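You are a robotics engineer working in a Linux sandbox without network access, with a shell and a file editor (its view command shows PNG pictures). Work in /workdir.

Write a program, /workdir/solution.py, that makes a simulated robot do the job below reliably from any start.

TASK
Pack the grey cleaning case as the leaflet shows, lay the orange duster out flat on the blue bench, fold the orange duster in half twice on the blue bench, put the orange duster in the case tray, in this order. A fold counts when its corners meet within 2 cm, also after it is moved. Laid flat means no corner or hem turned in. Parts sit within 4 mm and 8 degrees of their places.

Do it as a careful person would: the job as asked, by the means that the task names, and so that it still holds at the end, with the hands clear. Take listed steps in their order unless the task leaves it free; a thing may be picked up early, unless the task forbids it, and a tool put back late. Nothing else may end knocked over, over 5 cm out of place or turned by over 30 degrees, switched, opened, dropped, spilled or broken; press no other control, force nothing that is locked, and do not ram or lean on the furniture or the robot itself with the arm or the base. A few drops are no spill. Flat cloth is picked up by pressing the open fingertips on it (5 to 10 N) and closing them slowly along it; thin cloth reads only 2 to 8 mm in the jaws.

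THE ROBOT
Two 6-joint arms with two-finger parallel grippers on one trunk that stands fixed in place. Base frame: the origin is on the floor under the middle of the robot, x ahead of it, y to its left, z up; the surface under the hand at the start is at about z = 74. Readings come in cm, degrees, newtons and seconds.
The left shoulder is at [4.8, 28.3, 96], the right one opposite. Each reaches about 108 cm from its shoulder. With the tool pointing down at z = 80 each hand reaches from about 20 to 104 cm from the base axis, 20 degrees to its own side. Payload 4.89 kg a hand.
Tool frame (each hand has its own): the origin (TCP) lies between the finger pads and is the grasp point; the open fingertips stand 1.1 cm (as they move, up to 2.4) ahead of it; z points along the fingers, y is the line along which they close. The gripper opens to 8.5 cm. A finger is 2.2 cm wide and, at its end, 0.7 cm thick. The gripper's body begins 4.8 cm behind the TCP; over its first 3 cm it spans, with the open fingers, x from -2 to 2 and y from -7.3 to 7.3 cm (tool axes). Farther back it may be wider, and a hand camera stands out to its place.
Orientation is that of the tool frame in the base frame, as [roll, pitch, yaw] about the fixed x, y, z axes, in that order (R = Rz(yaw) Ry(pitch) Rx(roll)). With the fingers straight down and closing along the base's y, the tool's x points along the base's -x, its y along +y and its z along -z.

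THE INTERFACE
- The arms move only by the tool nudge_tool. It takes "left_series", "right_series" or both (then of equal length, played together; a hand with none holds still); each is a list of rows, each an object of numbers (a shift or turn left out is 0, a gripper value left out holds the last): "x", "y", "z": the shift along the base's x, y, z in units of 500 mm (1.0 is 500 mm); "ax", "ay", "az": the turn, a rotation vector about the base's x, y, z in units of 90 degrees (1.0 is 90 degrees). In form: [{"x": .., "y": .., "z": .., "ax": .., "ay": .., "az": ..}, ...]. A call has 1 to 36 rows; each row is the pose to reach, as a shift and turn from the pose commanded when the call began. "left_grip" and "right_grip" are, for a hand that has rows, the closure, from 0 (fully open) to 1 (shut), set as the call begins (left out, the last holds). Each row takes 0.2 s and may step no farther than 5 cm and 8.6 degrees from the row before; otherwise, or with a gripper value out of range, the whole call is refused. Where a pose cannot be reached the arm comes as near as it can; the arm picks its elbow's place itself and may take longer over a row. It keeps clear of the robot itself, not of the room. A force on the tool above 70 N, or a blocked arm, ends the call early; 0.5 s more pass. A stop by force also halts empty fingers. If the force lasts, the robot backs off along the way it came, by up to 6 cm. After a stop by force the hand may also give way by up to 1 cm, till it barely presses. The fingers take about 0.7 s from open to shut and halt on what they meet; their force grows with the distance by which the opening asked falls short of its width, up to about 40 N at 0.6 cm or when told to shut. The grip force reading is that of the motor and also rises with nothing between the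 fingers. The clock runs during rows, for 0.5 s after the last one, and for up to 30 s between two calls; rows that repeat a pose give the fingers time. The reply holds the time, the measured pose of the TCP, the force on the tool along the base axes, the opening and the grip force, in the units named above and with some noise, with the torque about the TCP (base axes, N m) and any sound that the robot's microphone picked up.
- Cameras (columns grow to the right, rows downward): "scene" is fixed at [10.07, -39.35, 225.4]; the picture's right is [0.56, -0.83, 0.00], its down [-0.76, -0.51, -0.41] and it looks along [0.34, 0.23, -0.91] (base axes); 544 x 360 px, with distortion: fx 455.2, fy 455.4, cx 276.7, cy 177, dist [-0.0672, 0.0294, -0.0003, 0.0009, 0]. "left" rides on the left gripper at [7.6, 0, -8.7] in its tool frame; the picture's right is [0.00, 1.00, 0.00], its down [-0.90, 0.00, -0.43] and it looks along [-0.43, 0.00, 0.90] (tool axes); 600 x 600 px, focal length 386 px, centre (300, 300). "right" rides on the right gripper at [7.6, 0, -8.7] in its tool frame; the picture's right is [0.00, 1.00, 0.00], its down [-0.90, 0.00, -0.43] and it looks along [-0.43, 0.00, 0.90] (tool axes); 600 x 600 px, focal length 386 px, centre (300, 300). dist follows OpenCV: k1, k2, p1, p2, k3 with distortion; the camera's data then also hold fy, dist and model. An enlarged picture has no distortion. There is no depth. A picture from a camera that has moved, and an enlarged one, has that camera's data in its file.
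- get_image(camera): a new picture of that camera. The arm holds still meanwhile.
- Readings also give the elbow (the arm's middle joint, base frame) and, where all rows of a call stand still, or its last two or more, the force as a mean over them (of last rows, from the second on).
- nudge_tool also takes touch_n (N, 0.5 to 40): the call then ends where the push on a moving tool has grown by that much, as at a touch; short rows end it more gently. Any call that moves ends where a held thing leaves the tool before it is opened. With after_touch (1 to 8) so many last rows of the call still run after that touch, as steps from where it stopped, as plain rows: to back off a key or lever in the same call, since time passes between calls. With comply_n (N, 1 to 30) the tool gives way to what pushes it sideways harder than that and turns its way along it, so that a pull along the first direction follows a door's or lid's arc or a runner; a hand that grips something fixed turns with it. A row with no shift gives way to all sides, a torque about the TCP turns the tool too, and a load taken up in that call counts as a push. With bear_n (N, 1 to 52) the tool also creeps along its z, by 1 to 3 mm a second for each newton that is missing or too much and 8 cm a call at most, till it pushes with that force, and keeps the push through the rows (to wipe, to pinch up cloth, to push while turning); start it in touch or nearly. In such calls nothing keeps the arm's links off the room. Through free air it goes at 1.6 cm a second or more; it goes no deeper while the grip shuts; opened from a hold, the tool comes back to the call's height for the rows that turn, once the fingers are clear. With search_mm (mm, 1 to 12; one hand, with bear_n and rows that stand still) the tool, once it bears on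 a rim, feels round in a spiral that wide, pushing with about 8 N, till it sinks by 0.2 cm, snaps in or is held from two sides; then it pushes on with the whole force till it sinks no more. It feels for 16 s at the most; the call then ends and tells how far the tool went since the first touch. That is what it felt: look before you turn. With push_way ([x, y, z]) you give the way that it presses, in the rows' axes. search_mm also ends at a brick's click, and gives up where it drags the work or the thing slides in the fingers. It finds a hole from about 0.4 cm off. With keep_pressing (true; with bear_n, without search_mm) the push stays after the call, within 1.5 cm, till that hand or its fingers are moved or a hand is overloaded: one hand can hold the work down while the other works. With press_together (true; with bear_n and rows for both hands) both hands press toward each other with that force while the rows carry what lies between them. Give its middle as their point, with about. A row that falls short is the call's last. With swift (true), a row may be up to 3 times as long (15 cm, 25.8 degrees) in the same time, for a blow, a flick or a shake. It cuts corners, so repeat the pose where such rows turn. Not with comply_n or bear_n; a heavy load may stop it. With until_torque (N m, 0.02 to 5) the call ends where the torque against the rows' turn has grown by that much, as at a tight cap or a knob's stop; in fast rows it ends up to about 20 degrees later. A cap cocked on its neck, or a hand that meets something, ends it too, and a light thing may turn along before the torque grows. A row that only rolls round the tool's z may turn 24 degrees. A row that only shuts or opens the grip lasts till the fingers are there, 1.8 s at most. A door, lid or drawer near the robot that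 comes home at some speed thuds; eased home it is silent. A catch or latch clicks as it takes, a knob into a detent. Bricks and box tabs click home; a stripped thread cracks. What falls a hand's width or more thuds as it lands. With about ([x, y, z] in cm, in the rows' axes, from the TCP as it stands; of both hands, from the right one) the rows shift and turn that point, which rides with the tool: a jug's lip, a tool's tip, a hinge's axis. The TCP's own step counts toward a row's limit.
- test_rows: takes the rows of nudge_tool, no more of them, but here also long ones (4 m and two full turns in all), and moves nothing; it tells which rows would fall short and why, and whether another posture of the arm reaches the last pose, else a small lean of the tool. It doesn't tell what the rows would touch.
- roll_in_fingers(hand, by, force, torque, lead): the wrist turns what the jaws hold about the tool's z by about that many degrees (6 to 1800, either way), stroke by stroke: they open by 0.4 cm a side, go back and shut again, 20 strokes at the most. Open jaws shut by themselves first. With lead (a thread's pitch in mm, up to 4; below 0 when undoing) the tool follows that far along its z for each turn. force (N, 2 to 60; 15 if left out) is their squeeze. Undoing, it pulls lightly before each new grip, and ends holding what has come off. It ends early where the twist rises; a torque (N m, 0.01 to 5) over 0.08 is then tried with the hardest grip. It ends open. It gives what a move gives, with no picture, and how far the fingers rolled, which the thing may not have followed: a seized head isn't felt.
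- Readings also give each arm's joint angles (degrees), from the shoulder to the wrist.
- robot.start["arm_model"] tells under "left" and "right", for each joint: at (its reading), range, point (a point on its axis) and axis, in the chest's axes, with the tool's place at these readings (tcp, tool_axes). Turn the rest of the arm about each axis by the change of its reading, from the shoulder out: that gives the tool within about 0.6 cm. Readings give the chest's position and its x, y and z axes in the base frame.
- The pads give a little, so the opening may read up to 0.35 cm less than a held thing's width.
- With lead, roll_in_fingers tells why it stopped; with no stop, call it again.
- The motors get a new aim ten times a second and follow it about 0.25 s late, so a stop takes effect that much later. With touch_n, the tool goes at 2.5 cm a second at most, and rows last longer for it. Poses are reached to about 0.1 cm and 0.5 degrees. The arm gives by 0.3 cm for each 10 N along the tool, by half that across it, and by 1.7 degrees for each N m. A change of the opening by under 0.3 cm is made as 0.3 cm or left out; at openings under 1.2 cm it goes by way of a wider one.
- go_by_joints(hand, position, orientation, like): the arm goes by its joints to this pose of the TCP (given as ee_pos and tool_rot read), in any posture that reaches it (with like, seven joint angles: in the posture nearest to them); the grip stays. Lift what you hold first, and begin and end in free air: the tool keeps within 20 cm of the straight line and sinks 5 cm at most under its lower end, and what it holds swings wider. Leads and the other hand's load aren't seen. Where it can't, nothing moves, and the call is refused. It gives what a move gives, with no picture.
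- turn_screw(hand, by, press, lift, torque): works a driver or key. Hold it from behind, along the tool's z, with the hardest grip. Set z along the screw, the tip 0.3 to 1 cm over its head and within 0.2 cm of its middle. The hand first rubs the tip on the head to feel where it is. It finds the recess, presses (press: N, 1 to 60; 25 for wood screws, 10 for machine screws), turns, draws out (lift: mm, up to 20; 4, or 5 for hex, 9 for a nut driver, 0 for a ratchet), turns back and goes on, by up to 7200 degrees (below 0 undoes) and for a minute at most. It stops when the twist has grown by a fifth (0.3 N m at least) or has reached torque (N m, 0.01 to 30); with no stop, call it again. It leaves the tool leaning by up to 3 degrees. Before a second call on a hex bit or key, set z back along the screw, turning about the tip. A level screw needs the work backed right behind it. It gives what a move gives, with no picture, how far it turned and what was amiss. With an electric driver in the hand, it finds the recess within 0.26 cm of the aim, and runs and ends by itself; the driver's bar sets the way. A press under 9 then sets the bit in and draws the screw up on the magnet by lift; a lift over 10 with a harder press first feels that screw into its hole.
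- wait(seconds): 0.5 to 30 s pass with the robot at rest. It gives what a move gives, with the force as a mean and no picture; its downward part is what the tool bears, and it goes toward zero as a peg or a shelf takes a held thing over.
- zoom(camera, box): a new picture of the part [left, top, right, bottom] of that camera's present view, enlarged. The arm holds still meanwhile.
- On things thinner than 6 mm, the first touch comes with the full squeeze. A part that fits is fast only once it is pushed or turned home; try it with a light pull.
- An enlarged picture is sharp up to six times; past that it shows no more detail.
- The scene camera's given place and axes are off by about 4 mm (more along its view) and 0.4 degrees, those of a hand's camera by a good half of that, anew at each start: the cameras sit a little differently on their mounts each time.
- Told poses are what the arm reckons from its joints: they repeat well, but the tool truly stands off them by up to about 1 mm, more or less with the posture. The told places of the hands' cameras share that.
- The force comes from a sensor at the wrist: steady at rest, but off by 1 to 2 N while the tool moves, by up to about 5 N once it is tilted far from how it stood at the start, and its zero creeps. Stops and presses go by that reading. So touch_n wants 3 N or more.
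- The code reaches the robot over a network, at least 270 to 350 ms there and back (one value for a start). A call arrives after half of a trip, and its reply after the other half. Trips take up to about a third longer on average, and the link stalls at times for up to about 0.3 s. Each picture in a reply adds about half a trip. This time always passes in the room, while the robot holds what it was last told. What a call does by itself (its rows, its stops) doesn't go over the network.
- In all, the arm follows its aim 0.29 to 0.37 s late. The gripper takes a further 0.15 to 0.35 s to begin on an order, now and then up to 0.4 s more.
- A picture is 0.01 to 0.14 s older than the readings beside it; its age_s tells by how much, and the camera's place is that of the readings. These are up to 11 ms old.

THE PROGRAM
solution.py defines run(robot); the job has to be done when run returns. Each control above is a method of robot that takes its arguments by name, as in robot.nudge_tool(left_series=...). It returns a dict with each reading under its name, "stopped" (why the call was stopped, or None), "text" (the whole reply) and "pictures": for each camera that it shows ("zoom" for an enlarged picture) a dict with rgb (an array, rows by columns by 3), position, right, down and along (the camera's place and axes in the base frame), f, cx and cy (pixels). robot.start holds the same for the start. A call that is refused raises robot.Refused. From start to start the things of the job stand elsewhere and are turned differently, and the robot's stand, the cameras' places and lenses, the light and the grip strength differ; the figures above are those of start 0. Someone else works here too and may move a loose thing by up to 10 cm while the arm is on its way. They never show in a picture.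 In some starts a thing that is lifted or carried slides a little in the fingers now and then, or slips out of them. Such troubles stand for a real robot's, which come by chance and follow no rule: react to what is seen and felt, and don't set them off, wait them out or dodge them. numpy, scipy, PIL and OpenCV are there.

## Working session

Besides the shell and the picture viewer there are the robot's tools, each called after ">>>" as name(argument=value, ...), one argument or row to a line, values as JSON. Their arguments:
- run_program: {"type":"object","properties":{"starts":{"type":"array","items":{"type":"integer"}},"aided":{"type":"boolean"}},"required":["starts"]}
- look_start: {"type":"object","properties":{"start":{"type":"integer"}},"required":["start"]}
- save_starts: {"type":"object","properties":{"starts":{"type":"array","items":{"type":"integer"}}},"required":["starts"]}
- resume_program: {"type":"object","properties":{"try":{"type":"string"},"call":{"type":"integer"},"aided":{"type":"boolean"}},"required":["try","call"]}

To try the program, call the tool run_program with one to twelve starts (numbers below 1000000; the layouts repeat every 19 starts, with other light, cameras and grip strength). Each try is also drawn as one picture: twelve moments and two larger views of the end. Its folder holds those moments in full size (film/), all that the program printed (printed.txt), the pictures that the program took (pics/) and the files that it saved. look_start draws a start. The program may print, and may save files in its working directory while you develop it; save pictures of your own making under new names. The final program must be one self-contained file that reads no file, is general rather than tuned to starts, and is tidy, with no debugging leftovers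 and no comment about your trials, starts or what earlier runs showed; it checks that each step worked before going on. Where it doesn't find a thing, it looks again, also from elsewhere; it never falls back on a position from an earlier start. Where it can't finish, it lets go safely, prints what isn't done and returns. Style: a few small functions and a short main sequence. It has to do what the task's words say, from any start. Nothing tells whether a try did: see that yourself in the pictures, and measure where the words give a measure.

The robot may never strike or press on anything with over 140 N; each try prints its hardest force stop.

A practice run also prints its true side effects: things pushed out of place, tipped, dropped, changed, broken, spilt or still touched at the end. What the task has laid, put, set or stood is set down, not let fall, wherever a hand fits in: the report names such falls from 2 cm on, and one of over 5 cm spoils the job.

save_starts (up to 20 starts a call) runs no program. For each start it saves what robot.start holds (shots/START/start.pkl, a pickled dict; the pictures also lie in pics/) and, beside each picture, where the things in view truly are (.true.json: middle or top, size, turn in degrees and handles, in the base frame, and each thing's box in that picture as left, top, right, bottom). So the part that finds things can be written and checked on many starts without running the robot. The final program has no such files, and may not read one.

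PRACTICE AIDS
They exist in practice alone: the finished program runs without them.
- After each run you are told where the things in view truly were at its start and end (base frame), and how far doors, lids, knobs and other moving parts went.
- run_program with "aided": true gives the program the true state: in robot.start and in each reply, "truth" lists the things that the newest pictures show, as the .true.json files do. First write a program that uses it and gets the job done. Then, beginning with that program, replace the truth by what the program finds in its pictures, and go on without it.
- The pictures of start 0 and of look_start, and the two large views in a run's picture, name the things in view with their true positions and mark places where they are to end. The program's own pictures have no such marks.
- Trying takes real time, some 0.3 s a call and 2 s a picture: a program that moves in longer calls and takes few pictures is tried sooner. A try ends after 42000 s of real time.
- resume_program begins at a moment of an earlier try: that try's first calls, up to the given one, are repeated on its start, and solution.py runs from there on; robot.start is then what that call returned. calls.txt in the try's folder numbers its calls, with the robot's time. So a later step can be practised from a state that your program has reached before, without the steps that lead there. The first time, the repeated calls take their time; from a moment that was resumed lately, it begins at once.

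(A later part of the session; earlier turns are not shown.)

```bash
cd /workdir/dev; cat p0_core.py p1_see.py
```

```text
"""Pack the cleaning case, lay the duster flat, fold it twice and put it in the case's tray.

Lengths are in cm and angles in degrees, in the robot's base frame. A tool pose is a pair
(position, Rotation).
"""
from collections import namedtuple
from copy import deepcopy
from itertools import permutations, product

import cv2
import numpy as np
from scipy.ndimage import distance_transform_edt, gaussian_filter1d, map_coordinates, maximum_filter
from scipy.optimize import least_squares
from scipy.spatial.transform import Rotation

BENCH_Z = 74.0
UP = np.array([0.0, 0.0, 1.0])
HANDS = ("left", "right")
SIDE = {"left": 1, "right": -1}
OTHER = {"left": "right", "right": "left"}
OPEN = 8.5
ROW_TIME = 0.2


class Failed(Exception):
    """A step did not work and cannot be put right."""


# ---------------------------------------------------------------- geometry

def turn(axis, degrees):
    return Rotation.from_euler(axis, degrees, degrees=True)


DOWN = turn("y", 180)


def tool(yaw=0.0, tilt=0.0, roll=0.0):
    """Fingers down, closing across `yaw`; `tilt` points them along yaw, `roll` to its left."""
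    return turn("z", yaw) * turn("y", -tilt) * turn("x", roll) * DOWN


def tool_angles(hand, rotation):
    """The yaw, tilt and roll of a tool rotation, the yaw within the range of this hand's wrist."""
    yaw, pitch, roll = (rotation * DOWN.inv()).as_euler("ZYX", degrees=True)
    return np.array([wrap(yaw + 25 * SIDE[hand]) - 25 * SIDE[hand], -pitch, roll])


def at(point, z):
    return np.array([point[0], point[1], z], float)


def heading(degrees):
    return np.array([np.cos(np.radians(degrees)), np.sin(np.radians(degrees)), 0.0])


def bearing(vector):
    return float(np.degrees(np.arctan2(vector[1], vector[0])))


def wrap(degrees, period=360):
    return (degrees + period / 2) % period - period / 2


def norm(vectors):
    return np.linalg.norm(vectors, axis=-1)


def unit(vector):
    return vector / max(norm(vector), 1e-9)


def swing(start, end):
    """The shortest rotation that takes one direction to another."""
    return Rotation.align_vectors([end], [start])[0]


def ring(count):
    angles = np.arange(count) * 2 * np.pi / count
    return np.stack([np.cos(angles), np.sin(angles), 0 * angles], axis=1)


def tip_length(gap):
    """How far the fingertips stand ahead of the TCP at this opening."""
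    return float(np.interp(gap, [0, 2, 4, 6, OPEN], [2.4, 2.4, 2.25, 1.9, 1.1]))


def climb(score, start, steps, halvings):
    """Pattern search for the maximum of `score`; returns the value and the place."""
    place, steps = np.array(start, float), np.array(steps, float)
    best = score(place)
    for _ in range(halvings):
        for _ in range(12):
            trials = [place + sign * move for move in np.diag(steps) if move.any() for sign in (1, -1)]
            values = [score(trial) for trial in trials]
            if max(values) <= best:
                break
            best, place = max(values), trials[int(np.argmax(values))]
        steps /= 2
    return best, place


def reaches(hand, position, rotation):
    """Whether the pose lies well inside the arm's reach and its wrist's range."""
    finger, side = rotation.apply(UP), SIDE[hand]
    wrist = position - 24.2 * finger - [6.0, 42.0 * side, 96.0]
    distance = norm(wrist[:2])
    if distance < 24:
        return False
    shoulder = bearing(wrist) + side * np.degrees(np.arcsin(12.7 / distance))
    across = heading(shoulder + 90)
    forearm_end = wrist - 10 * unit(np.cross(finger, across))
    stretch = np.hypot(forearm_end @ heading(shoulder), forearm_end[2])
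    twist = tool_angles(hand, rotation)[0] - shoulder
    return 16 < stretch < 79.5 and abs(twist) < 168 and abs(finger @ across) < 0.94


# ---------------------------------------------------------------- pictures

UNSEEN, BENCH, RED, GREEN, YELLOW, WHITE, BLUE, DARK, BROWN, ORANGE, GREY = range(11)


def log_colours(rgb):
    """Warmth (red over blue), greenness and lightness of each pixel, as logarithms."""
    red, green, blue = np.log(cv2.GaussianBlur(rgb.astype(np.float32), (0, 0), 0.9) + 4).transpose(2, 0, 1)
    return red - blue, green - (red + blue) / 2, (red + green + blue) / 3


def bench_tint(rgb):
    """Warmth and greenness of the blue bench as this camera shows it."""
    warm, green, light = log_colours(rgb)
    blue = (warm < -0.15) & (abs(green) < 0.1) & (light > np.median(light))
    return np.median(warm[blue]), np.median(green[blue])


class View:
    """A hand camera's picture, placed in the base frame and sorted into colours."""

    def __init__(self, picture, tint, mount, hand_hulls):
        self.picture = picture
        self.focal, self.centre = picture["f"], np.array([picture["cx"], picture["cy"]]) - 0.5
        self.grey = cv2.GaussianBlur(picture["rgb"].astype(np.float32).mean(axis=2), (0, 0), 0.8)
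        self.remount(mount)
        warm, green, light = log_colours(picture["rgb"])
        self.warm, self.green = warm - tint[0], green - tint[1]
        self.colours = self.sort_colours(light)
        for hull in hand_hulls:
            self.fill(self.colours, hull, UNSEEN)

    def remount(self, mount):
        """Correct the told camera by a shift and a turn in its own axes."""
        told = np.array([self.picture[name] for name in ("right", "down", "along")])
        self.position = self.picture["position"] + mount[:3] @ told
        self.axes = Rotation.from_rotvec(mount[3:], degrees=True).as_matrix() @ told

    def sort_colours(self, light):
        warm, green = self.warm, self.green
        like_bench = (abs(warm) < 0.16) & (abs(green) < 0.06)
        lit = like_bench & (light > 4.2)
        light -= np.median(light[lit]) if lit.mean() > 0.02 else 5.0
        rules = [
            (like_bench & (light > -0.85), BENCH),
            ((green > 0.09) & (warm < 0.35), GREEN),
            ((green < -0.09) & (warm < 0.05) & (light > -1.2), BLUE),
            ((green < -0.22) & (warm > 0.25), RED),
            ((warm > 0.85) & (green > -0.11) & (warm / 2 - green > 0.48), ORANGE),
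            ((warm > 0.55) & (green > 0.0), YELLOW),
            ((warm > 0.5) & (green < -0.07) & (light < -0.3), BROWN),
            (light > -0.25, WHITE),
        ]
        return np.select(*zip(*rules), DARK).astype(np.uint8)

    def pixels(self, points):
        local = (np.asarray(points, float) - self.position) @ self.axes.T
        return self.centre + self.focal * local[..., :2] / np.maximum(local[..., 2:], 0.5)

    def rays(self, pixels):
        flat = (np.asarray(pixels, float) - self.centre) / self.focal
        return np.concatenate([flat, np.ones_like(flat[..., :1])], axis=-1) @ self.axes

    def on_level(self, pixels, z):
        """Where the pixels' rays meet the level plane at height z."""
        rays = self.rays(pixels)
        return self.position + rays * (z - self.position[2]) / np.minimum(rays[..., 2:], -1e-3)

    def ground(self, z):
        """Where each pixel's ray meets the level plane at height z."""
        return self.on_level(np.moveaxis(np.indices(self.colours.shape)[::-1], 0, -1), z)

    def sample(self, image, points, order=0):
        """The image's values at these points of the room; 0 outside the picture."""
        pixels = self.pixels(points)
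        return map_coordinates(image, [pixels[..., 1], pixels[..., 0]], order=order)

    def fill(self, image, points, value, origin=(0, 0)):
        """Paint the outline of a convex body into an image."""
        corners = np.clip((self.pixels(points) - origin) * 16, -1e5, 1e5)
        cv2.fillConvexPoly(image, cv2.convexHull(np.round(corners).astype(np.int32)), int(value), shift=4)


# ---------------------------------------------------------------- arms

class Rig:
    """Both arms and their cameras."""

    def __init__(self, robot):
        self.robot, self.state = robot, robot.start
        self.tint = {hand: bench_tint(robot.start["pictures"][hand]["rgb"]) for hand in HANDS}
        self.mount = {hand: np.zeros(6) for hand in HANDS}
        self.held = {}

    def position(self, hand):
        return np.array(self.state[f"{hand}_ee_pos"])

    def rotation(self, hand):
        return Rotation.from_euler("xyz", self.state[f"{hand}_tool_rot"], degrees=True)

    def pose(self, hand):
        return self.position(hand), self.rotation(hand)

    def gap(self, hand):
        return self.state[f"{hand}_finger_gap"]

    def play(self, paths, gaps=None, **options):
        """Run through one pose a row for each hand; returns why it was stopped, if it was."""
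        options.update({f"{hand}_grip": float(np.clip(1 - gap / OPEN, 0, 1)) for hand, gap in (gaps or {}).items()})
        for first in range(0, max(map(len, paths.values())), 36):
            for hand, path in paths.items():
                position, rotation = self.pose(hand)
                rows = [[*(p - position) / 50, *(r * rotation.inv()).as_rotvec(degrees=True) / 90]
                        for p, r in path[first:first + 36]]
                options[f"{hand}_series"] = [dict(zip(("x", "y", "z", "ax", "ay", "az"), map(float, row)))
                                             for row in rows]
            try:
                self.state = self.robot.nudge_tool(**options)
            except self.robot.Refused as refusal:
                return str(refusal)
            if self.state["stopped"]:
                return self.state["stopped"]
        missed = max(norm(self.position(hand) - path[-1][0]) for hand, path in paths.items())
        return "out of reach" if missed > 2 and "out of reach" in self.state["text"] else None

    def move(self, routes, speed=22.0, settle=0, **options):
        """Take each hand through its list of poses, in step, starting and ending gently."""
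        keys = {hand: np.array([[*p, *tool_angles(hand, r)] for p, r in [self.pose(hand), *route]])
                for hand, route in routes.items()}
        legs = np.diff(list(keys.values()), axis=1)
        rows = np.maximum(norm(legs[..., :3]) / speed, norm(legs[..., 3:]) / 36).max(axis=0) / ROW_TIME
        times = []
        for leg, count in enumerate(rows):
            ease_in = [0.4] if leg == 0 and count > 1 else []
            ease_out = [0.6, 0.25] if leg == len(rows) - 1 and count > 1 else []
            steps = np.array(ease_in + [1.0] * max(int(np.ceil(count - sum(ease_in + ease_out))), 1) + ease_out)
            times += list(leg + np.cumsum(steps) / steps.sum())
        times += [len(rows)] * settle
        paths = {}
        for hand, key in keys.items():
            values = np.stack([np.interp(times, range(len(key)), column) for column in key.T], axis=1)
            paths[hand] = [(value[:3], tool(*value[3:])) for value in values]
        return self.play(paths, **options)

    def go(self, hand, *poses, gap=None, **options):
        return self.move({hand: poses}, gaps=None if gap is None else {hand: gap}, **options)

    def shift(self, hand, offset, **options):
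        return self.go(hand, (self.position(hand) + offset, self.rotation(hand)), **options)

    def grip(self, gaps, rows=1, **options):
        return self.play({hand: [self.pose(hand)] * rows for hand in gaps}, gaps, **options)

    def hulls(self, hand):
        """Convex bodies that cover the gripper, to mask it in pictures."""
        position, rotation = self.pose(hand)
        half, tip = self.gap(hand) / 2, tip_length(self.gap(hand))
        bodies = [product((-2.5, 2.5), (-4.2, 4.2), (-7.8, -4.6))]
        for side in (1, -1):
            bodies.append(product((-1.3, 1.3), (side * (half - 0.2), side * (half + 1.1)), (tip + 0.2, tip - 4)))
            bodies.append([*product((-2.1, 2.1), (side * (half - 0.2), side * (half + 3.2)), (tip - 3.7,)),
                           *product((-2.1, 2.1), (side * 0.5, side * 7.5), (-6.5,))])
        return [position + rotation.apply(list(body)) for body in bodies]

    def look(self, hand, box=None):
        if box is None:
            picture = self.robot.get_image(camera=hand)["pictures"][hand]
        else:
            picture = self.robot.zoom(camera=hand, box=box)["pictures"]["zoom"]
        return View(picture, self.tint[hand], self.mount[hand], self.hulls(hand))

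    def look_at(self, hand, points, margin=25):
        """An enlarged picture that holds these points."""
        position, rotation = self.pose(hand)
        local = rotation.inv().apply(np.reshape(points, (-1, 3)) - position) - [7.6, 0, -8.7]
        local = local @ np.array([[0, 1, 0], [-0.902, 0, -0.431], [-0.431, 0, 0.902]]).T
        pixels = 300 + self.robot.start["pictures"][hand]["f"] * local[:, :2] / local[:, 2:]
        half = float(np.clip(np.ptp(pixels, axis=0).max() / 2 + margin, 60, 300))
        middle = np.clip((pixels.min(axis=0) + pixels.max(axis=0)) / 2, half, 600 - half)
        return self.look(hand, [int(value) for value in (*(middle - half), *(middle + half))])


# ---------------------------------------------------------------- the parts and the case

# sections: (from, to, radius, colours) up from the foot; mark: its telling colour and that colour's height;
# socket: its place along the row; hole: the socket's half widths; hold: the fingertips' height on it.
Part = namedtuple("Part", "name sections mark socket hole hold")
CAN, TUBE, JAR, BRUSH, BOTTLE, VIAL = PARTS = (
    Part("contact cleaner can", ((0, 9.1, 2.25, (RED,)), (9.1, 9.55, 2.2, (WHITE,)), (9.55, 12.45, 2.05, (RED,))),
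         (RED, 8.0), 9.65, (2.35, 2.35), 7.5),
    Part("swab tube", ((0, 7.6, 1.25, (GREEN,)), (7.6, 8.8, 1.36, (WHITE,))),
         (GREEN, 3.8), 5.05, (1.35, 1.35), 6.2),
    Part("polish jar", ((0, 4.2, 2.0, (YELLOW,)), (4.2, 5.5, 2.08, (DARK, WHITE))),
         (YELLOW, 2.1), 0.7, (2.1, 2.1), 3.5),
    Part("dusting brush", ((0, 8.5, 0.65, (DARK,)), (8.5, 10.05, 0.6, (WHITE, DARK)), (10.05, 12.2, 0.5, (YELLOW,))),
         (YELLOW, 11.1), -3.3, (0.7, 0.9), 7.0),
    Part("spirit bottle", ((0, 5.7, 1.7, (WHITE,)), (5.7, 8.2, 0.9, (BLUE,))),
         (BLUE, 7.3), -6.9, (1.8, 1.8), 3.7),
    Part("dial oil vial", ((0, 5.1, 0.85, (BROWN, DARK, ORANGE)), (5.1, 7.8, 0.63, (DARK,))),
         (BROWN, 4.2), -10.6, (0.94, 0.94), 3.6),
)
CASE_SIZE, TRAY_SIZE = np.array([28.0, 25.0]), np.array([20.0, 24.2])
CASE_TOP, SOCKET_FLOOR, TRAY_FLOOR = BENCH_Z + 3.6, BENCH_Z + 0.55, BENCH_Z + 0.4
SOCKET_ROW, TRAY_MIDDLE = 10.3, -3.6

# Where a part is: the middle of its foot and the direction to its cap.
Place = namedtuple("Place", "foot axis")


def length(part):
    return part.sections[-1][1]


def radius(part):
    return 0.8 if part is BRUSH else max(section[2] for section in part.sections)


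def stands(place):
    return place.axis[2] > 0.7


def middle(part, place):
    return place.foot + place.axis * length(part) / 2


def either_way(part, place):
    """The place, and for a lying part also the same place end for end."""
    return [place] if stands(place) else [place, Place(place.foot + place.axis * length(part), -place.axis)]


def solids(part, place, extra=0.0):
    """The rim points of each of the part's sections."""
< truncated lines 350-368 >
...m(view.position - place.foot)), 5)
    low = np.maximum(outline.min(axis=0) - halo - 1, 0).astype(int)
    high = np.minimum(outline.max(axis=0) + halo + 2, view.colours.shape[::-1]).astype(int)
    if (high - low < 3).any():
        return 0.0, 0.0
    seen = view.colours[low[1]:high[1], low[0]:high[0]]
    drawn = np.zeros_like(seen)
    level = (view.position - place.foot) @ place.axis
    for index in np.argsort([-abs(level - (section[0] + section[1]) / 2) for section in part.sections]):
        view.fill(drawn, bodies[index], index + 2, low)
    fringe, around = (cv2.dilate(drawn, np.ones((2 * size + 1,) * 2, np.uint8)) > 0 for size in (1, halo))
    drawn[around & ~fringe] = 1
    counts = np.bincount((drawn * 11 + seen).ravel(), minlength=55).reshape(5, 11)[1:len(bodies) + 2]
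    counts[:, UNSEEN] = 0
    areas = counts.sum(axis=1) + 1e-6
    right = np.array([row @ colour_worth(section[3]) for row, section in zip(counts[1:], part.sections)])
    weights = areas[1:] ** 0.5
    alone = counts[0, [BENCH, GREY]].sum() / areas[0]
    score = (right / areas[1:]) @ weights / weights.sum() * (0.15 + 0.85 * alone)
    return score, min(areas[1:].sum() / cv2.contourArea(cv2.convexHull(outline.astype(np.float32))), 1.0)


def joint_likeness(views, part, place):
    scores, shares = np.transpose([likeness(view, part, place) for view in views])
    return scores @ shares / max(shares.sum(), 0.7)


def best_likeness(views, part, place):
    """The joint likeness, allowing each camera to be off by a few millimetres."""
    shifts = [Place(place.foot + [x, y, 0], place.axis) for x, y in product((-0.3, -0.15, 0, 0.15, 0.3), repeat=2)]
    scores, shares = np.transpose([max(likeness(view, part, shifted) for shifted in shifts) for view in views])
    return scores @ shares / max(shares.sum(), 0.7)


def fit_part(views, part, place, halvings, free=False):
    """Move a guessed place over the bench, or `free` in space, till it fits best; returns score and place."""
    centre = middle(part, place)

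    def placed(values):
        axis = Rotation.from_rotvec(values[3:], degrees=True).apply(place.axis)
        return Place(centre + values[:3] - axis * length(part) / 2, axis)

    steps = [0.6, 0.6, 0.6 * free, 8 * free, 8 * free, 0 if stands(place) else 6]
    best, values = climb(lambda trial: joint_likeness(views, part, placed(trial)), np.zeros(6), steps, halvings)
    return best, placed(values)


def guesses(view, part, floor):
    """For each patch of the part's telling colour, a list of standing places and one of lying places."""
    colour, level = part.mark
    blur = 0.3 * radius(part) * view.focal / (view.position[2] - floor)
    patch = cv2.GaussianBlur((view.colours == colour).astype(np.float32), (0, 0), blur) > 0.25
    for pixel in cv2.connectedComponentsWithStats(patch.astype(np.uint8))[3][1:]:
        yield [Place(at(view.on_level(pixel, floor + level + more), floor), UP) for more in (-1.5, 0, 1.5)]
        yield [Place(view.on_level(pixel, floor + radius(part)) - axis * level, axis) for axis in ring(36)]


def find_part(views, part, allowed, free=False):
    """The part's best fit (score, place) in these pictures; `allowed` tells where its middle may be."""
    fits = []
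    for view, floor in product(views, (BENCH_Z, CASE_TOP)[:1 + free]):
        groups = [[place for place in group if allowed(middle(part, place))] for group in guesses(view, part, floor)]
        for group in list(filter(None, groups))[:24]:
            fits.append(fit_part(views, part, max(group, key=lambda place: likeness(view, part, place)[0]), 1))
    places = [fit_part(views, part, place, 3, free)[1]
              for _, rough in sorted(fits, key=lambda fit: -fit[0])[:3] for place in either_way(part, rough)]
    score, place = max(((best_likeness(views, part, place), place) for place in places),
                       key=lambda fit: fit[0], default=(0, None))
    log(f"find {part.name} {score:.2f}", place and np.round([*middle(part, place), *place.axis], 1))
    return score, place


def blank_out(view, part, place):
    """Hide a known part, so that it is not taken for another."""
    for body in solids(part, place, 0.3):
        view.fill(view.colours, body, UNSEEN)


def in_case(case, points):
    """Base-frame places of points given from the case's middle; case is (x, y, yaw)."""
    return turn("z", case[2]).apply(points) + at(case, 0)


def over_case(case, points, size=CASE_SIZE, centre=0.0):
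    """Whether the points lie over the case, or over another rectangle of it."""
    local = (np.asarray(points)[..., :2] - case[:2]) @ turn("z", case[2]).as_matrix()[:2, :2]
    return (abs(local - [centre, 0]) < size / 2).all(axis=-1)


def seat(case, part):
    """The part's place in its socket."""
    return Place(in_case(case, [SOCKET_ROW, part.socket, SOCKET_FLOOR]), UP)


def shows_seated(view, case, part):
    """Whether the part's telling colour shows above its socket."""
    colour, level = part.mark
    level = max(level, CASE_TOP - SOCKET_FLOOR + 0.6)
    size = next(size for _, high, size, _ in part.sections if high > level)
    flank = seat(case, part).foot + level * UP + 0.9 * size * ring(24)
    share = np.mean(view.sample(view.colours, flank + [[[0, 0, -0.3]], [[0, 0, 0]], [[0, 0, 0.3]]]) == colour)
    log(f"seated {part.name} {share:.2f}")
    return share > 0.08


def socket_rims(parts):
    """Points on the sockets' rims, from the case's middle, and their outward directions."""
    points, outward = [], []
    for part in parts:
        if part is BRUSH:
            normals = np.repeat(ring(4), 3, axis=0)
            offsets = normals * [*part.hole, 0] + np.cross(UP, normals) * np.tile([-0.35, 0, 0.35], 4)[:, None]
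        else:
            normals = ring(40)
            offsets = normals * part.hole[0]
        points.append(offsets + [SOCKET_ROW, part.socket, CASE_TOP])
        outward.append(normals)
    return np.concatenate(points), np.concatenate(outward)


def rim_contrast(view, case, parts, width):
    """How much lighter the case is just outside the sockets' rims than just inside."""
    points, outward = socket_rims(parts)
    outer, inner = (view.sample(view.grey, in_case(case, points + sign * width * outward), 1) for sign in (1, -1))
    usable = (view.sample(view.colours, in_case(case, points + width * outward)) != UNSEEN) & (inner > 0)
    return float(np.mean(np.clip((outer - inner) / (outer + 5), -0.3, 0.3) * usable))


def rim_edges(view, case, parts):
    """Pixels at which the sockets' rims show, with the rim points they belong to."""
    points, outward = socket_rims(parts)
    steps = np.arange(-0.25, 0.251, 0.01)
    lines = in_case(case, (points[:, None] + steps[:, None] * outward[:, None]).reshape(-1, 3))
    lines = lines.reshape(len(points), -1, 3)
    grey = view.sample(view.grey, lines, 1)
    rise = (grey[:, 10:] - grey[:, :-10]) / (grey[:, -8:].mean(axis=1, keepdims=True) + 5)
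    peak = rise.max(axis=1, keepdims=True)
    weights = np.maximum(rise - 0.7 * peak, 0) + 1e-9
    offsets = weights @ steps[5:-5] / weights.sum(axis=1)
    good = (peak[:, 0] > 0.09) & (peak[:, 0] < 0.75) & (abs(offsets) < 0.17)
    good &= (view.sample(view.colours, lines) != UNSEEN).all(axis=1)
    return view.pixels(in_case(case, points + offsets[:, None] * outward))[good], points[good], outward[good]


def rim_errors(view, edges, case):
    pixels, points, outward = edges
    seen = view.on_level(pixels, CASE_TOP)
    return np.sum((seen - in_case(case, points)) * turn("z", case[2]).apply(outward), axis=1)


def fit_case(view, guess, parts, span=1.5):
    """The case's place from the rims of these parts' empty sockets, and the rims' contrast."""
    pivot = np.array([SOCKET_ROW, np.mean([part.socket for part in parts]), 0])
    start = in_case(guess, pivot)[:2]

    def placed(values):
        return np.array([*(values[:2] - turn("z", values[2]).apply(pivot)[:2]), values[2]])

    shifts = np.arange(-span, span + 0.01, 0.25)
    grid = [np.array([*start, guess[2]]) + (x, y, 0) for x, y in product(shifts, shifts)]
    values = max(grid, key=lambda trial: rim_contrast(view, placed(trial), parts, 0.2))
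    turning = 1.5 if len(parts) > 1 else 0
    for width in (0.2, 0.1):
        _, values = climb(lambda trial: rim_contrast(view, placed(trial), parts, width),
                          values, [width, width, turning], 2)
    for _ in range(2):
        edges = rim_edges(view, placed(values), parts)
        if len(edges[0]) < 8:
            return guess, 0.0
        values = least_squares(lambda trial: np.append(rim_errors(view, edges, placed(trial)),
                                                       0.03 * (trial[2] - guess[2])),
                               values, loss="soft_l1", f_scale=0.02).x
    return placed(values), rim_contrast(view, placed(values), parts, 0.1)


def calibrate(views, case):
    """The camera's true mounting and the case's place, from the sockets seen from several poses."""
    edges = [rim_edges(view, fit_case(view, case, PARTS)[0], PARTS) for view in views]

    def errors(values):
        for view in views:
            view.remount(values[:6])
        misses = np.concatenate([rim_errors(view, edge, values[6:]) for view, edge in zip(views, edges)])
        return np.append(0.05 * np.arctan(misses / 0.05), 0.25 * values[:6])

    fit = least_squares(errors, [0] * 6 + [*case])
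    log("calibration", np.round(fit.x, 3), np.std(fit.fun), np.mean(fit.fun), len(fit.fun))
    return fit.x[:6], fit.x[6:]


class Plan:
    """A grid of cells on a level plane, to lay pictures out as seen from above."""

    def __init__(self, low=(20, -85), high=(110, 80), cell=0.5):
        self.low, self.cell = np.array(low, float), cell
        self.cells = np.stack(np.meshgrid(*(np.arange(a, b, cell) for a, b in zip(low, high)), indexing="ij"), axis=-1)

    def points(self, z):
        return np.dstack([self.cells, np.full(self.cells.shape[:2], z)])

    def colours(self, views, z):
        return np.array([view.sample(view.colours, self.points(z)) for view in views])

    def value(self, image, points):
        index = np.clip(np.rint((np.asarray(points)[..., :2] - self.low) / self.cell), 0, np.array(image.shape) - 1)
        return image[tuple(np.moveaxis(index.astype(int), -1, 0))]

    def outline(self, points):
        """The cells inside the convex outline of these points."""
        index = np.rint((np.asarray(points)[:, :2] - self.low) / self.cell).astype(np.int32)
        return cv2.fillConvexPoly(np.zeros(self.cells.shape[:2], np.uint8), cv2.convexHull(index[:, ::-1].copy()), 1) > 0

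    def opened(self, mask, size):
        """The mask without what is narrower than size."""
        return cv2.morphologyEx(mask.astype(np.uint8), cv2.MORPH_OPEN, np.ones((int(size / self.cell) | 1,) * 2)) > 0

    def distance(self, mask):
        """How far each cell is from the mask."""
        return distance_transform_edt(~mask) * self.cell if mask.any() else np.full(mask.shape, 99.0)


def largest(mask):
    """The largest connected patch of the mask."""
    count, labels, stats, _ = cv2.connectedComponentsWithStats(mask.astype(np.uint8))
    return labels == 1 + np.argmax(stats[1:, cv2.CC_STAT_AREA]) if count > 1 else mask


def find_case(view):
    """The case's rough place from a picture that shows all of it, or None."""
    plan = Plan(cell=0.4)
    colours = plan.colours([view], CASE_TOP - 1)[0]
    offsets = Plan((-22, -22), (22.2, 22.2), plan.cell).cells
    fits = []
    for yaw in range(-40, 41, 2):
        inside, around = (over_case(np.array([0, 0, yaw]), offsets, CASE_SIZE + extra) for extra in (0.5, 4))
        seen, dark, seen_around, bare = (
            cv2.filter2D(mask.astype(np.float32), -1, zone / zone.sum()) for mask, zone in (
                (colours != UNSEEN, inside), (np.isin(colours, (DARK, GREY)), inside),
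                (colours != UNSEEN, around & ~inside), (colours == BENCH, around & ~inside)))
        merit = dark / np.maximum(seen, 0.85) * bare / np.maximum(seen_around, 0.7)
        fits.append((merit.max(), *plan.cells.reshape(-1, 2)[np.argmax(merit)], yaw))
    log("find case", np.round(max(fits), 2))
    return np.array(max(fits)[1:]) if max(fits)[0] > 0.55 else None


def mark_case(view, case):
    """Tell the case's plain grey from the darker things on it."""
    plain = (view.colours == DARK) & over_case(case, view.ground(CASE_TOP - 1), CASE_SIZE + 1)
    if plain.any():
        view.colours[plain & (view.grey > 0.68 * np.median(view.grey[plain]))] = GREY


class Survey:
    """The bench top, the loose parts on it and the room around them, from pictures taken high up."""

    def __init__(self, views, case, parts):
        self.plan = plan = Plan()
        self.case = case
        bare = (plan.colours(views, BENCH_Z) == BENCH).any(axis=0)
        top = plan.outline(plan.cells[largest(plan.opened(bare, 2.5)) | over_case(case, plan.cells, CASE_SIZE + 6)])
        self.inside = plan.distance(~top) - plan.distance(top)
        self.walls = over_case(case, plan.cells) & ~over_case(case, plan.cells, TRAY_SIZE - 0.6, TRAY_MIDDLE)
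        self.places = {part: seat(case, part) for part in PARTS if part not in parts}
        for view in views:
            self.tidy(view, None)
        for part in parts:
            score, place = find_part(views, part, lambda point: plan.value(self.inside, point) > -1.5)
            if score > 0.43:
                self.places[part] = place
                for view in views:
                    blank_out(view, part, place)
        covered = ~bare & (plan.colours(views, BENCH_Z) != UNSEEN).any(axis=0)
        self.taken = plan.opened(covered & (self.inside > 1) & ~over_case(case, plan.cells, CASE_SIZE + 4), 1.5)

    def tidy(self, view, wanted):
        """Hide in a picture the room beyond the bench, the duster and the known parts but the wanted one."""
        beyond = self.plan.value(self.inside, view.ground(BENCH_Z)) < 0.8
        view.colours[beyond & np.isin(view.colours, (DARK, BROWN, WHITE, ORANGE))] = UNSEEN
        kernel = np.ones((int(view.focal / (view.position[2] - BENCH_Z)) * 2 + 1,) * 2, np.uint8)
        duster = cv2.dilate(cv2.erode((view.colours == ORANGE).astype(np.uint8), kernel), kernel, iterations=2)
        view.colours[(duster > 0) & np.isin(view.colours, (ORANGE, BROWN))] = BENCH
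        mark_case(view, self.case)
        for part in self.places.keys() - {wanted}:
            blank_out(view, part, self.places[part])
        return view

    def footprint(self, part):
        return self.plan.outline(np.concatenate(solids(part, self.places[part])))

    def room(self, part, low=False):
        """How far each cell is from the things other than this part; `low` counts the case's walls too."""
        taken = self.taken | self.walls & low
        for other in self.places.keys() - {part}:
            taken |= self.footprint(other)
        return self.plan.distance(taken)
```

```bash
cd /workdir/dev; cat p3_cloth.py
```

```text
# ---------------------------------------------------------------- seeing the duster

DUSTER_SIDE = 29.1
# outline: points 0.25 cm apart; frame: the smallest rectangle around it; corners: its points nearest the frame's. All anticlockwise.
Duster = namedtuple("Duster", "outline centre area frame corners")
# A corner of the outline, the direction into the cloth from it, and its angle.
Tip = namedtuple("Tip", "point inward angle index")
# Where the duster is worked on: the middle of the clear bench that both hands reach, and the bench's edge before it.
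Site = namedtuple("Site", "case middle edge")


def trace(view, z):
    """The duster as it shows on the level z, and whether all of it is in view; None if it does not show."""
    vivid = (view.colours == ORANGE) & (view.warm + 3 * view.green > 1.05)
    mask = largest(cv2.morphologyEx(vivid.astype(np.uint8), cv2.MORPH_OPEN, np.ones((3, 3))))
    if mask.sum() < 1500:
        return None, False
    contour = max(cv2.findContours(mask.astype(np.uint8), cv2.RETR_EXTERNAL, cv2.CHAIN_APPROX_NONE)[0], key=len)
    points = gaussian_filter1d(view.on_level(contour[:, 0], z), 1.0, axis=0, mode="wrap")
    area = cv2.contourArea(points[:, :2].astype(np.float32), oriented=True)
    points = points[::int(np.sign(area))]
    along = np.cumsum(norm(points - np.roll(points, 1, axis=0)))
    outline = np.stack([np.interp(np.arange(0, along[-1], 0.25), along, column) for column in points.T], axis=1)
    middle_xy, size, yaw = cv2.minAreaRect(outline[:, :2].astype(np.float32))
    frame = at(middle_xy, z) + turn("z", yaw).apply(np.array([[1, 1, 0], [-1, 1, 0], [-1, -1, 0], [1, -1, 0]]) * at(size, 0) / 2)
    corners = np.array([outline[np.argmax(outline @ heading(yaw + 45 + 90 * k))] for k in range(4)])
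    hidden = np.pad(view.colours == UNSEEN, 1, constant_values=True).astype(np.uint8)
    whole = not (cv2.dilate(hidden, np.ones((7, 7)))[1:-1, 1:-1] & mask).any()
    return Duster(outline, at(middle_xy, z), abs(area), frame, corners), whole


def look_down(rig, case, spot, height):
    """A picture of the bench around the spot, taken by the right hand if it reaches."""
    poses = {hand: (at(spot + [-0.11 * height, 0.1 * height * SIDE[hand], 0], BENCH_Z + height), tool()) for hand in HANDS}
    hand = "right" if reaches("right", *poses["right"]) else "left"
    rig.move({hand: [poses[hand]], OTHER[hand]: [parked(OTHER[hand], case)]}, gaps=dict.fromkeys(HANDS, OPEN), settle=1)
    return rig.look(hand)


def find_site(rig, case):
    """Measure the bench's front edge beside the case."""
    withdraw(rig)
    y = max(case[1] + 47, 10)
    plan = Plan((10, y - 25), (80, y + 15), 0.1)
    for back in (3, 13):
        colours = plan.colours([look_down(rig, case, at([case[0] - back, y - 8], BENCH_Z), 47)], BENCH_Z)[0]
        first = int(np.median(np.argmax(plan.opened(colours == BENCH, 1.5), axis=0)))
        if first > 10 and np.mean(colours[first - 10] != UNSEEN) > 0.5:
            edge = at([plan.cells[first, 0, 0], y], BENCH_Z)
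            log("edge", edge)
            return Site(case, edge + [18.5, 0, 0], edge)
    raise Failed("the bench's edge is not in sight")


def see_duster(rig, case, spot, height=47):
    """Look for the duster at the spot, then all over the bench."""
    withdraw(rig)
    for spot in [spot] + [at(case[:2] + offset, BENCH_Z) for offset in ((0, 45), (10, 70), (-3, 5), (20, 40))]:
        for _ in range(3):
            duster, whole = trace(look_down(rig, case, spot, height), BENCH_Z + 0.2)
            if duster is None or whole:
                break
            spot, height = duster.centre, 47
        if duster and duster.outline[:, 0].max() > case[0] - 16:
            log("duster", round(duster.area), "sides", np.round(sides(duster), 1), np.round(norm(duster.corners[:2] - duster.corners[2:]), 1), brief_truth())
            return duster
    raise Failed("the duster is not in sight on the bench")


def sides(duster):
    return norm(np.roll(duster.corners, -1, axis=0) - duster.corners)


def tips(duster):
    """The outline's corners."""
    ahead, behind = (np.roll(duster.outline, shift, axis=0) - duster.outline for shift in (-14, 14))
    angles = np.degrees(np.arctan2(np.cross(ahead, behind)[:, 2], np.sum(ahead * behind, axis=1))) % 360
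    sharpest = (angles == -maximum_filter(-angles, 21, mode="wrap")) & (angles < 140)
    return [Tip(duster.outline[i], unit(ahead[i] + behind[i]), angles[i], i) for i in np.flatnonzero(sharpest)]


def frame_sides(duster):
    return norm(duster.frame - np.roll(duster.frame, 1, axis=0))


def lacks(duster):
    """How far the outline stays from each of the frame's corners."""
    return np.array([norm(duster.outline - corner).min() for corner in duster.frame])


def lies_flat(duster, lack):
    """Whether the outline is the whole square, but for this much at a corner."""
    return frame_sides(duster).min() > DUSTER_SIDE - 0.9 and duster.area > 0.93 * DUSTER_SIDE ** 2 and lacks(duster).max() < lack


# ---------------------------------------------------------------- handling the duster

PINCH_GAP = 4.0
PINCH_INSET = 4.0
PINCH_FORCE = 8.0


def tips_at(hand, point, rotation, gap=0.0):
    """The tool pose that has the fingertips at the point, leaning outward if that is needed to reach it."""
    axis = unit(np.cross(point - [6, 42 * SIDE[hand], 0], UP))
    for lean in range(0, 41, 5):
        leaning = Rotation.from_rotvec(lean * axis, degrees=True) * rotation
        position = point - leaning.apply([0, 0, tip_length(gap)])
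        if reaches(hand, position, leaning):
            return position, leaning
    return point - rotation.apply([0, 0, tip_length(gap)]), rotation


def closing_along(direction, prefer):
    """The yaw, nearest the preferred one, at which the fingers close along this direction."""
    return prefer + wrap(bearing(direction) - 90 - prefer, 180)


def fingertips(rig, hand):
    return rig.position(hand) + rig.rotation(hand).apply([0, 0, tip_length(rig.gap(hand))])


def holds_cloth(rig, hand):
    return 0.04 < rig.gap(hand) < 3


def press(rig, hands, force):
    """Bear down with the fingertips until each hand feels about this force."""
    for _ in range(4):
        rig.play({hand: [rig.pose(hand)] * 4 for hand in hands}, bear_n=force)
        if all(rig.state[f"{hand}_force"][2] > force - 2.5 for hand in hands):
            return


def clamp(rig, hands):
    """Fingers that have halted on soft cloth without squeezing it are shut once more."""
    weak = [hand for hand in hands if rig.state[f"{hand}_gripper_force"] < 15]
    if weak:
        rig.grip({hand: rig.gap(hand) + 0.35 for hand in weak})
        rig.grip(dict.fromkeys(weak, 0))
    return weak


def reach_down(rig, case, grips, gap):
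    """Bring each hand's fingertips to just above its (spot, rotation); returns their poses there."""
    centre = np.mean([spot for spot, _ in grips.values()], axis=0)
    routes = {hand: [tips_at(hand, spot + 16 * UP + 5 * unit(spot - centre), rotation, gap),
                     *(tips_at(hand, spot + height * UP, rotation, gap) for height in (8, 1))]
              for hand, (spot, rotation) in grips.items()}
    if rig.move({hand: routes.get(hand, [parked(hand, case)] * 3) for hand in HANDS}, gaps=dict.fromkeys(grips, gap), settle=1):
        raise Failed("the hands do not get to the duster")
    return {hand: route[-1] for hand, route in routes.items()}


def pinch(rig, case, grips, gap=PINCH_GAP, layers=1):
    """Press each hand's open fingertips on the cloth at its (spot, rotation) and close them on a ridge of it."""
    above = reach_down(rig, case, grips, gap)
    empty = list(grips)
    for wider in (1, 1.5, None):
        press(rig, empty, PINCH_FORCE)
        rig.grip(dict.fromkeys(empty, 0), rows=3, bear_n=PINCH_FORCE)
        weak = clamp(rig, empty)
        log("pinched", {h: (np.round(grips[h][0][:2], 1).tolist(), rig.gap(h), rig.state[h + "_gripper_force"], h in weak) for h in empty})
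        empty = [hand for hand in empty if rig.gap(hand) < 0.135 * layers]
        if not empty:
            return
        if wider:
            rig.move({hand: [above[hand]] for hand in empty}, gaps=dict.fromkeys(empty, gap + wider), settle=4)
    raise Failed("the fingers did not pick up the duster")


def carry_cloth(rig, routes, **options):
    """Take the fingertips through these (point, rotation), and check that they still hold the cloth."""
    stopped = rig.move({hand: [tips_at(hand, *step) for step in route] for hand, route in routes.items()}, **options)
    if not all(holds_cloth(rig, hand) for hand in routes) or stopped and "touch_n" not in options:
        raise Failed("the duster slipped out of the fingers")


def tilted(rotation, toward, degrees):
    """The tool's rotation with its fingers swung toward this level direction."""
    return Rotation.from_rotvec(degrees * np.cross(toward, UP), degrees=True) * rotation


class Hem:
    """An edge of the duster that both hands have just pinched; `line` is the bearing from the right hand to the left."""

    def __init__(self, rig):
        left, right = (fingertips(rig, hand) for hand in HANDS)
        self.rig, self.middle, self.width, self.line = rig, (left + right) / 2, norm(left - right), bearing(left - right)
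        self.line = 90 + wrap(self.line - 90)
        self.rotations = {hand: turn("z", -self.line) * rig.rotation(hand) for hand in HANDS}

    def carry(self, points, lines=None, tilts=0, **options):
        """Take the edge's middle through these points; `tilts` point the fingers toward the robot."""
        steps = list(zip(points, *(np.broadcast_to(values, len(points)) for values in (self.line if lines is None else lines, tilts))))
        carry_cloth(self.rig, {hand: [(point + SIDE[hand] * self.width / 2 * heading(line),
                                       tilted(turn("z", line) * rotation, heading(line + 90), tilt)) for point, line, tilt in steps]
                               for hand, rotation in self.rotations.items()}, **options)
        self.middle, self.line = steps[-1][:2]

    def lift(self, top):
        """Lift the edge to this point, turning it square to the robot on the way."""
        shares = np.linspace(0.2, 1, 5)
        self.carry(self.middle + np.outer(shares, top - self.middle) + np.outer(1 - shares, 6 * UP),
                   np.linspace(self.line, 90, len(shares)))

    def draw_taut(self, slack):
        self.width = DUSTER_SIDE - 1
        self.carry([self.middle], touch_n=3)
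        self.width = norm(fingertips(self.rig, "left") - fingertips(self.rig, "right")) - slack
        log("taut", round(self.width + slack, 1), [(self.rig.gap(h), self.rig.state[h + "_force"][1]) for h in HANDS], corner_span())


def let_go(rig, hands, gap=PINCH_GAP):
    rig.grip(dict.fromkeys(hands, gap), rows=2)
    rig.move({hand: [(rig.position(hand) + 10 * UP, rig.rotation(hand))] for hand in hands})


def put_cloth_down(rig, site):
    """After a failed step: bring what the hands still hold over the bench, lower it and let go."""
    holding = [hand for hand in HANDS if holds_cloth(rig, hand)]
    if any(rig.position(hand)[2] > BENCH_Z + 4 for hand in holding):
        start = np.mean([fingertips(rig, hand) for hand in holding], axis=0)
        route = (at(start, max(start[2], BENCH_Z + 18)), site.middle + [8, 0, 18], site.middle + [8, 0, 2])
        rig.move({hand: [(rig.position(hand) + point - start, rig.rotation(hand)) for point in route] if hand in holding
                  else [(rig.position(hand) + [0, 8 * SIDE[hand], 20], rig.rotation(hand)), *[parked(hand, site.case)] * 2]
                  for hand in HANDS})
    rig.grip(dict.fromkeys(HANDS, PINCH_GAP), rows=2)
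    withdraw(rig)


def lay_route(end, way, hang, drag):
    """Fingertip points that sweep a cloth hanging this far onto the bench and draw it along the way to the end."""
    steps = ((hang + drag + 3, hang + 2), (hang + drag - 2, hang - 3), (0, 2.8), (0, 0.7))
    return [end - way * back + UP * height for back, height in steps]


def draw_out(rig, site, duster):
    """Hang the duster from one of its tips and lay it out along the bench."""
    options = [(norm(tip.point - duster.centre) - 0.08 * max(tip.angle, 90) + 2 * SIDE[hand] * tip.inward[1], tip.index, hand, tip)
               for tip, hand in product(tips(duster), HANDS) if reaches(hand, tip.point + 6 * UP, tool())
               and (hand == "right" or not over_case(site.case, tip.point))]
    if not options:
        raise Failed("the duster is out of reach")
    hand, tip = max(options)[2:]
    way, spot = heading(-90 * SIDE[hand]), tip.point + PINCH_INSET * tip.inward
    change = wrap(bearing(way) - bearing(tip.inward), 180)
    yaw = closing_along(tip.inward, -change / 2)
    pinch(rig, site.case, {hand: (spot, tool(yaw))})
    route = lay_route(site.middle + 15 * way, way, 36, 10)
    route = [((spot + duster.centre) / 2 + 22 * UP, tool(yaw))] + [(point, tool(yaw + change)) for point in route]
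    carry_cloth(rig, {hand: route})
    let_go(rig, [hand])


def edge_merit(duster, first, second):
    """How much the outline from one tip on to another looks like a whole hem of the duster."""
    between = np.roll(duster.outline, -first.index, axis=0)[:(second.index - first.index) % len(duster.outline)]
    chord = second.point - first.point
    bulge = abs(np.cross(unit(chord), between - first.point)[:, 2]).mean()
    span = norm(chord) - DUSTER_SIDE
    return -max(-0.5 * span, 3 * (span - 0.8)) - bulge - 0.08 * (abs(first.angle - 90) + abs(second.angle - 90))


def likeliest_hem(duster, held):
    """The two tips, anticlockwise, that most look like the ends of a hem; or None. The side last `held` counts less."""
    options = [(edge_merit(duster, first, second) - 1.5 * outward(first.point, second.point) @ held, first.point, second.point)
               for first, second in permutations(tips(duster), 2) if norm(first.point - second.point) > 19]
    merit, *ends = max(options, key=lambda option: option[0], default=[-99])
    log("hem", round(merit, 1), np.round(ends, 1).tolist())
    return ends if merit > -9 else None


def worst_hem(duster):
    """Of a duster that lacks only corners, the ends of the hem most turned in, leaving out the far one."""
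    lack = lacks(duster)
    ends = [corner + 0.5 * missing * unit(duster.centre - corner) for corner, missing in zip(duster.frame, lack)]
    facing = [outward(duster.frame[k - 1], duster.frame[k])[0] for k in range(4)]
    k = max(range(4), key=lambda k: lack[k - 1] + lack[k] - facing[k] - 99 * (facing[k] > 0.35))
    log("worst", np.round(lack, 1), k)
    return ends[k - 1], ends[k]


def outward(first, second):
    """The direction out of the cloth from its edge between two points, taken anticlockwise."""
    return unit(np.cross(second - first, UP))


def facing_grips(left, right, inset, lean=0):
    """Pinches for both hands on the line between two points, closing across it; the cameras face out if they can."""
    grips = {}
    for hand, end, other in (("left", left, right), ("right", right, left)):
        spot, yaw = end + inset * unit(other - end), bearing(other - end)
        usable = reaches(hand, *tips_at(hand, spot, tool(yaw, lean)))
        grips[hand] = spot, tool(yaw, lean) if usable else tool(yaw + 180, -lean)
    return grips


def spread(rig, site, ends, way, past_edge):
    """Hang the duster from a hem, draw it taut and lay it out this way.

    Laid toward the robot and past the bench's edge, the held hem falls open when it is let go.
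    """
    inset = OPT["inset"] if way[0] < 0 and past_edge else PINCH_INSET
    left, right = (end - inset * outward(*ends) for end in ends[::-int(np.sign(way[0]))])
    pinch(rig, site.case, facing_grips(left, right, 2.3))
    hem = Hem(rig)
    hem.width = min(hem.width, DUSTER_SIDE - 6)
    end = 30 if way[0] > 0 else OPT["past"] if past_edge else 10
    route = lay_route(site.edge + [end, 0, 0], way, DUSTER_SIDE - 1 - inset, 8 if way[0] < 0 and past_edge else 3)
    hem.lift(route[0])
    hem.draw_taut(0.4)
    hem.carry(route[1:], speed=18)
    let_go(rig, HANDS, OPT["lg"])


def draw_in(rig, site, duster):
    """Press on the far corners and draw the duster back from the bench's edge."""
    corners = duster.corners[np.argsort(-duster.corners[:, 0])[:2]]
    spots = [corner + 4.5 * unit(duster.centre - corner) for corner in corners]
    if abs(spots[0][1] - spots[1][1]) > 14 and spots[1][0] > site.edge[0] + 3:
        spots = dict(zip(HANDS, sorted(spots, key=lambda spot: -spot[1])))
    else:
        spots = {nearer_hand(spots[0]): spots[0]}
    rig.move({hand: [tips_at(hand, spots[hand] + height * UP, tool(-45 * SIDE[hand])) if hand in spots else parked(hand, site.case)
                     for height in (14, 1)] for hand in HANDS}, gaps=dict.fromkeys(spots, 0), settle=1)
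    press(rig, spots, 5)
    distance = np.clip(site.edge[0] + DUSTER_SIDE + 4 - corners[1, 0], 4, 14)
    rig.move({hand: [(rig.position(hand) + [distance, 0, 0], rig.rotation(hand))] for hand in spots}, speed=8, bear_n=5)


def smooth_corners(rig, duster):
    """Stroke the corners outward and press them flat."""
    for pair in corner_pairs(duster):
        ways = {hand: (at(corner, BENCH_Z), unit(duster.centre - corner)) for hand, corner in zip(HANDS, pair)}
        for steps, speed in ((((3, 9), (4, 2)), 22), (((4, OPT["sh"] + 0.3), (2.5, OPT["sh"]), (0.9, OPT["sh"])), 6)):
            rig.move({hand: [tips_at(hand, corner + inset * inward + height * UP, tool()) for inset, height in steps]
                      for hand, (corner, inward) in ways.items()}, speed=speed, gaps=dict.fromkeys(HANDS, 0))
        press(rig, HANDS, 5)
        rig.move({hand: [(rig.position(hand) + 8 * UP, rig.rotation(hand))] for hand in HANDS})


def corner_pairs(duster):
    """The near and the far pair of the frame's corners, each from left to right."""
    left, right = (half[np.argsort(half[:, 0])] for half in np.split(duster.frame[np.argsort(-duster.frame[:, 1])], 2))
    return np.stack([left, right], axis=1)


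def lay_flat(rig, site, spot):
    """Spread the duster until it lies flat; returns it."""
    held, spreads, smoothed = np.zeros(3), 0, False
    for _ in range(OPT["steps"]):
        duster, spot = see_duster(rig, site.case, spot), site.middle
        share = duster.area / DUSTER_SIDE ** 2
        if share > 0.88: log("SQ", smoothed, round(share, 3), frame_sides(duster)[:2].round(1), lacks(duster).round(1), duster.frame[:, :2].round(1).tolist(), corners_all())
        if smoothed and lies_flat(duster, 1.25):
            return duster
        was_smoothed, smoothed = smoothed, False
        try:
            if duster.outline[:, 0].min() < site.edge[0] + 0.3:
                draw_in(rig, site, duster)
            elif lies_flat(duster, 2.0) and not was_smoothed:
                smooth_corners(rig, duster)
                smoothed = True
            elif share > 0.88 and frame_sides(duster).min() > DUSTER_SIDE - 1.5:
                held = heading(180)
                spread(rig, site, worst_hem(duster), held, True)
            elif share > 0.36 and (spreads < 4 or share > 0.8) and (ends := likeliest_hem(duster, held)):
                held, spreads = heading(0 if outward(*ends)[0] > 0 else 180), spreads + 1
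                spread(rig, site, ends, held, share > 0.7)
            else:
                held, spreads = np.zeros(3), 0
                draw_out(rig, site, duster)
        except Failed as failure:
            log("FAILED:", failure)
            put_cloth_down(rig, site)
    raise Failed("the duster does not lie flat")
```

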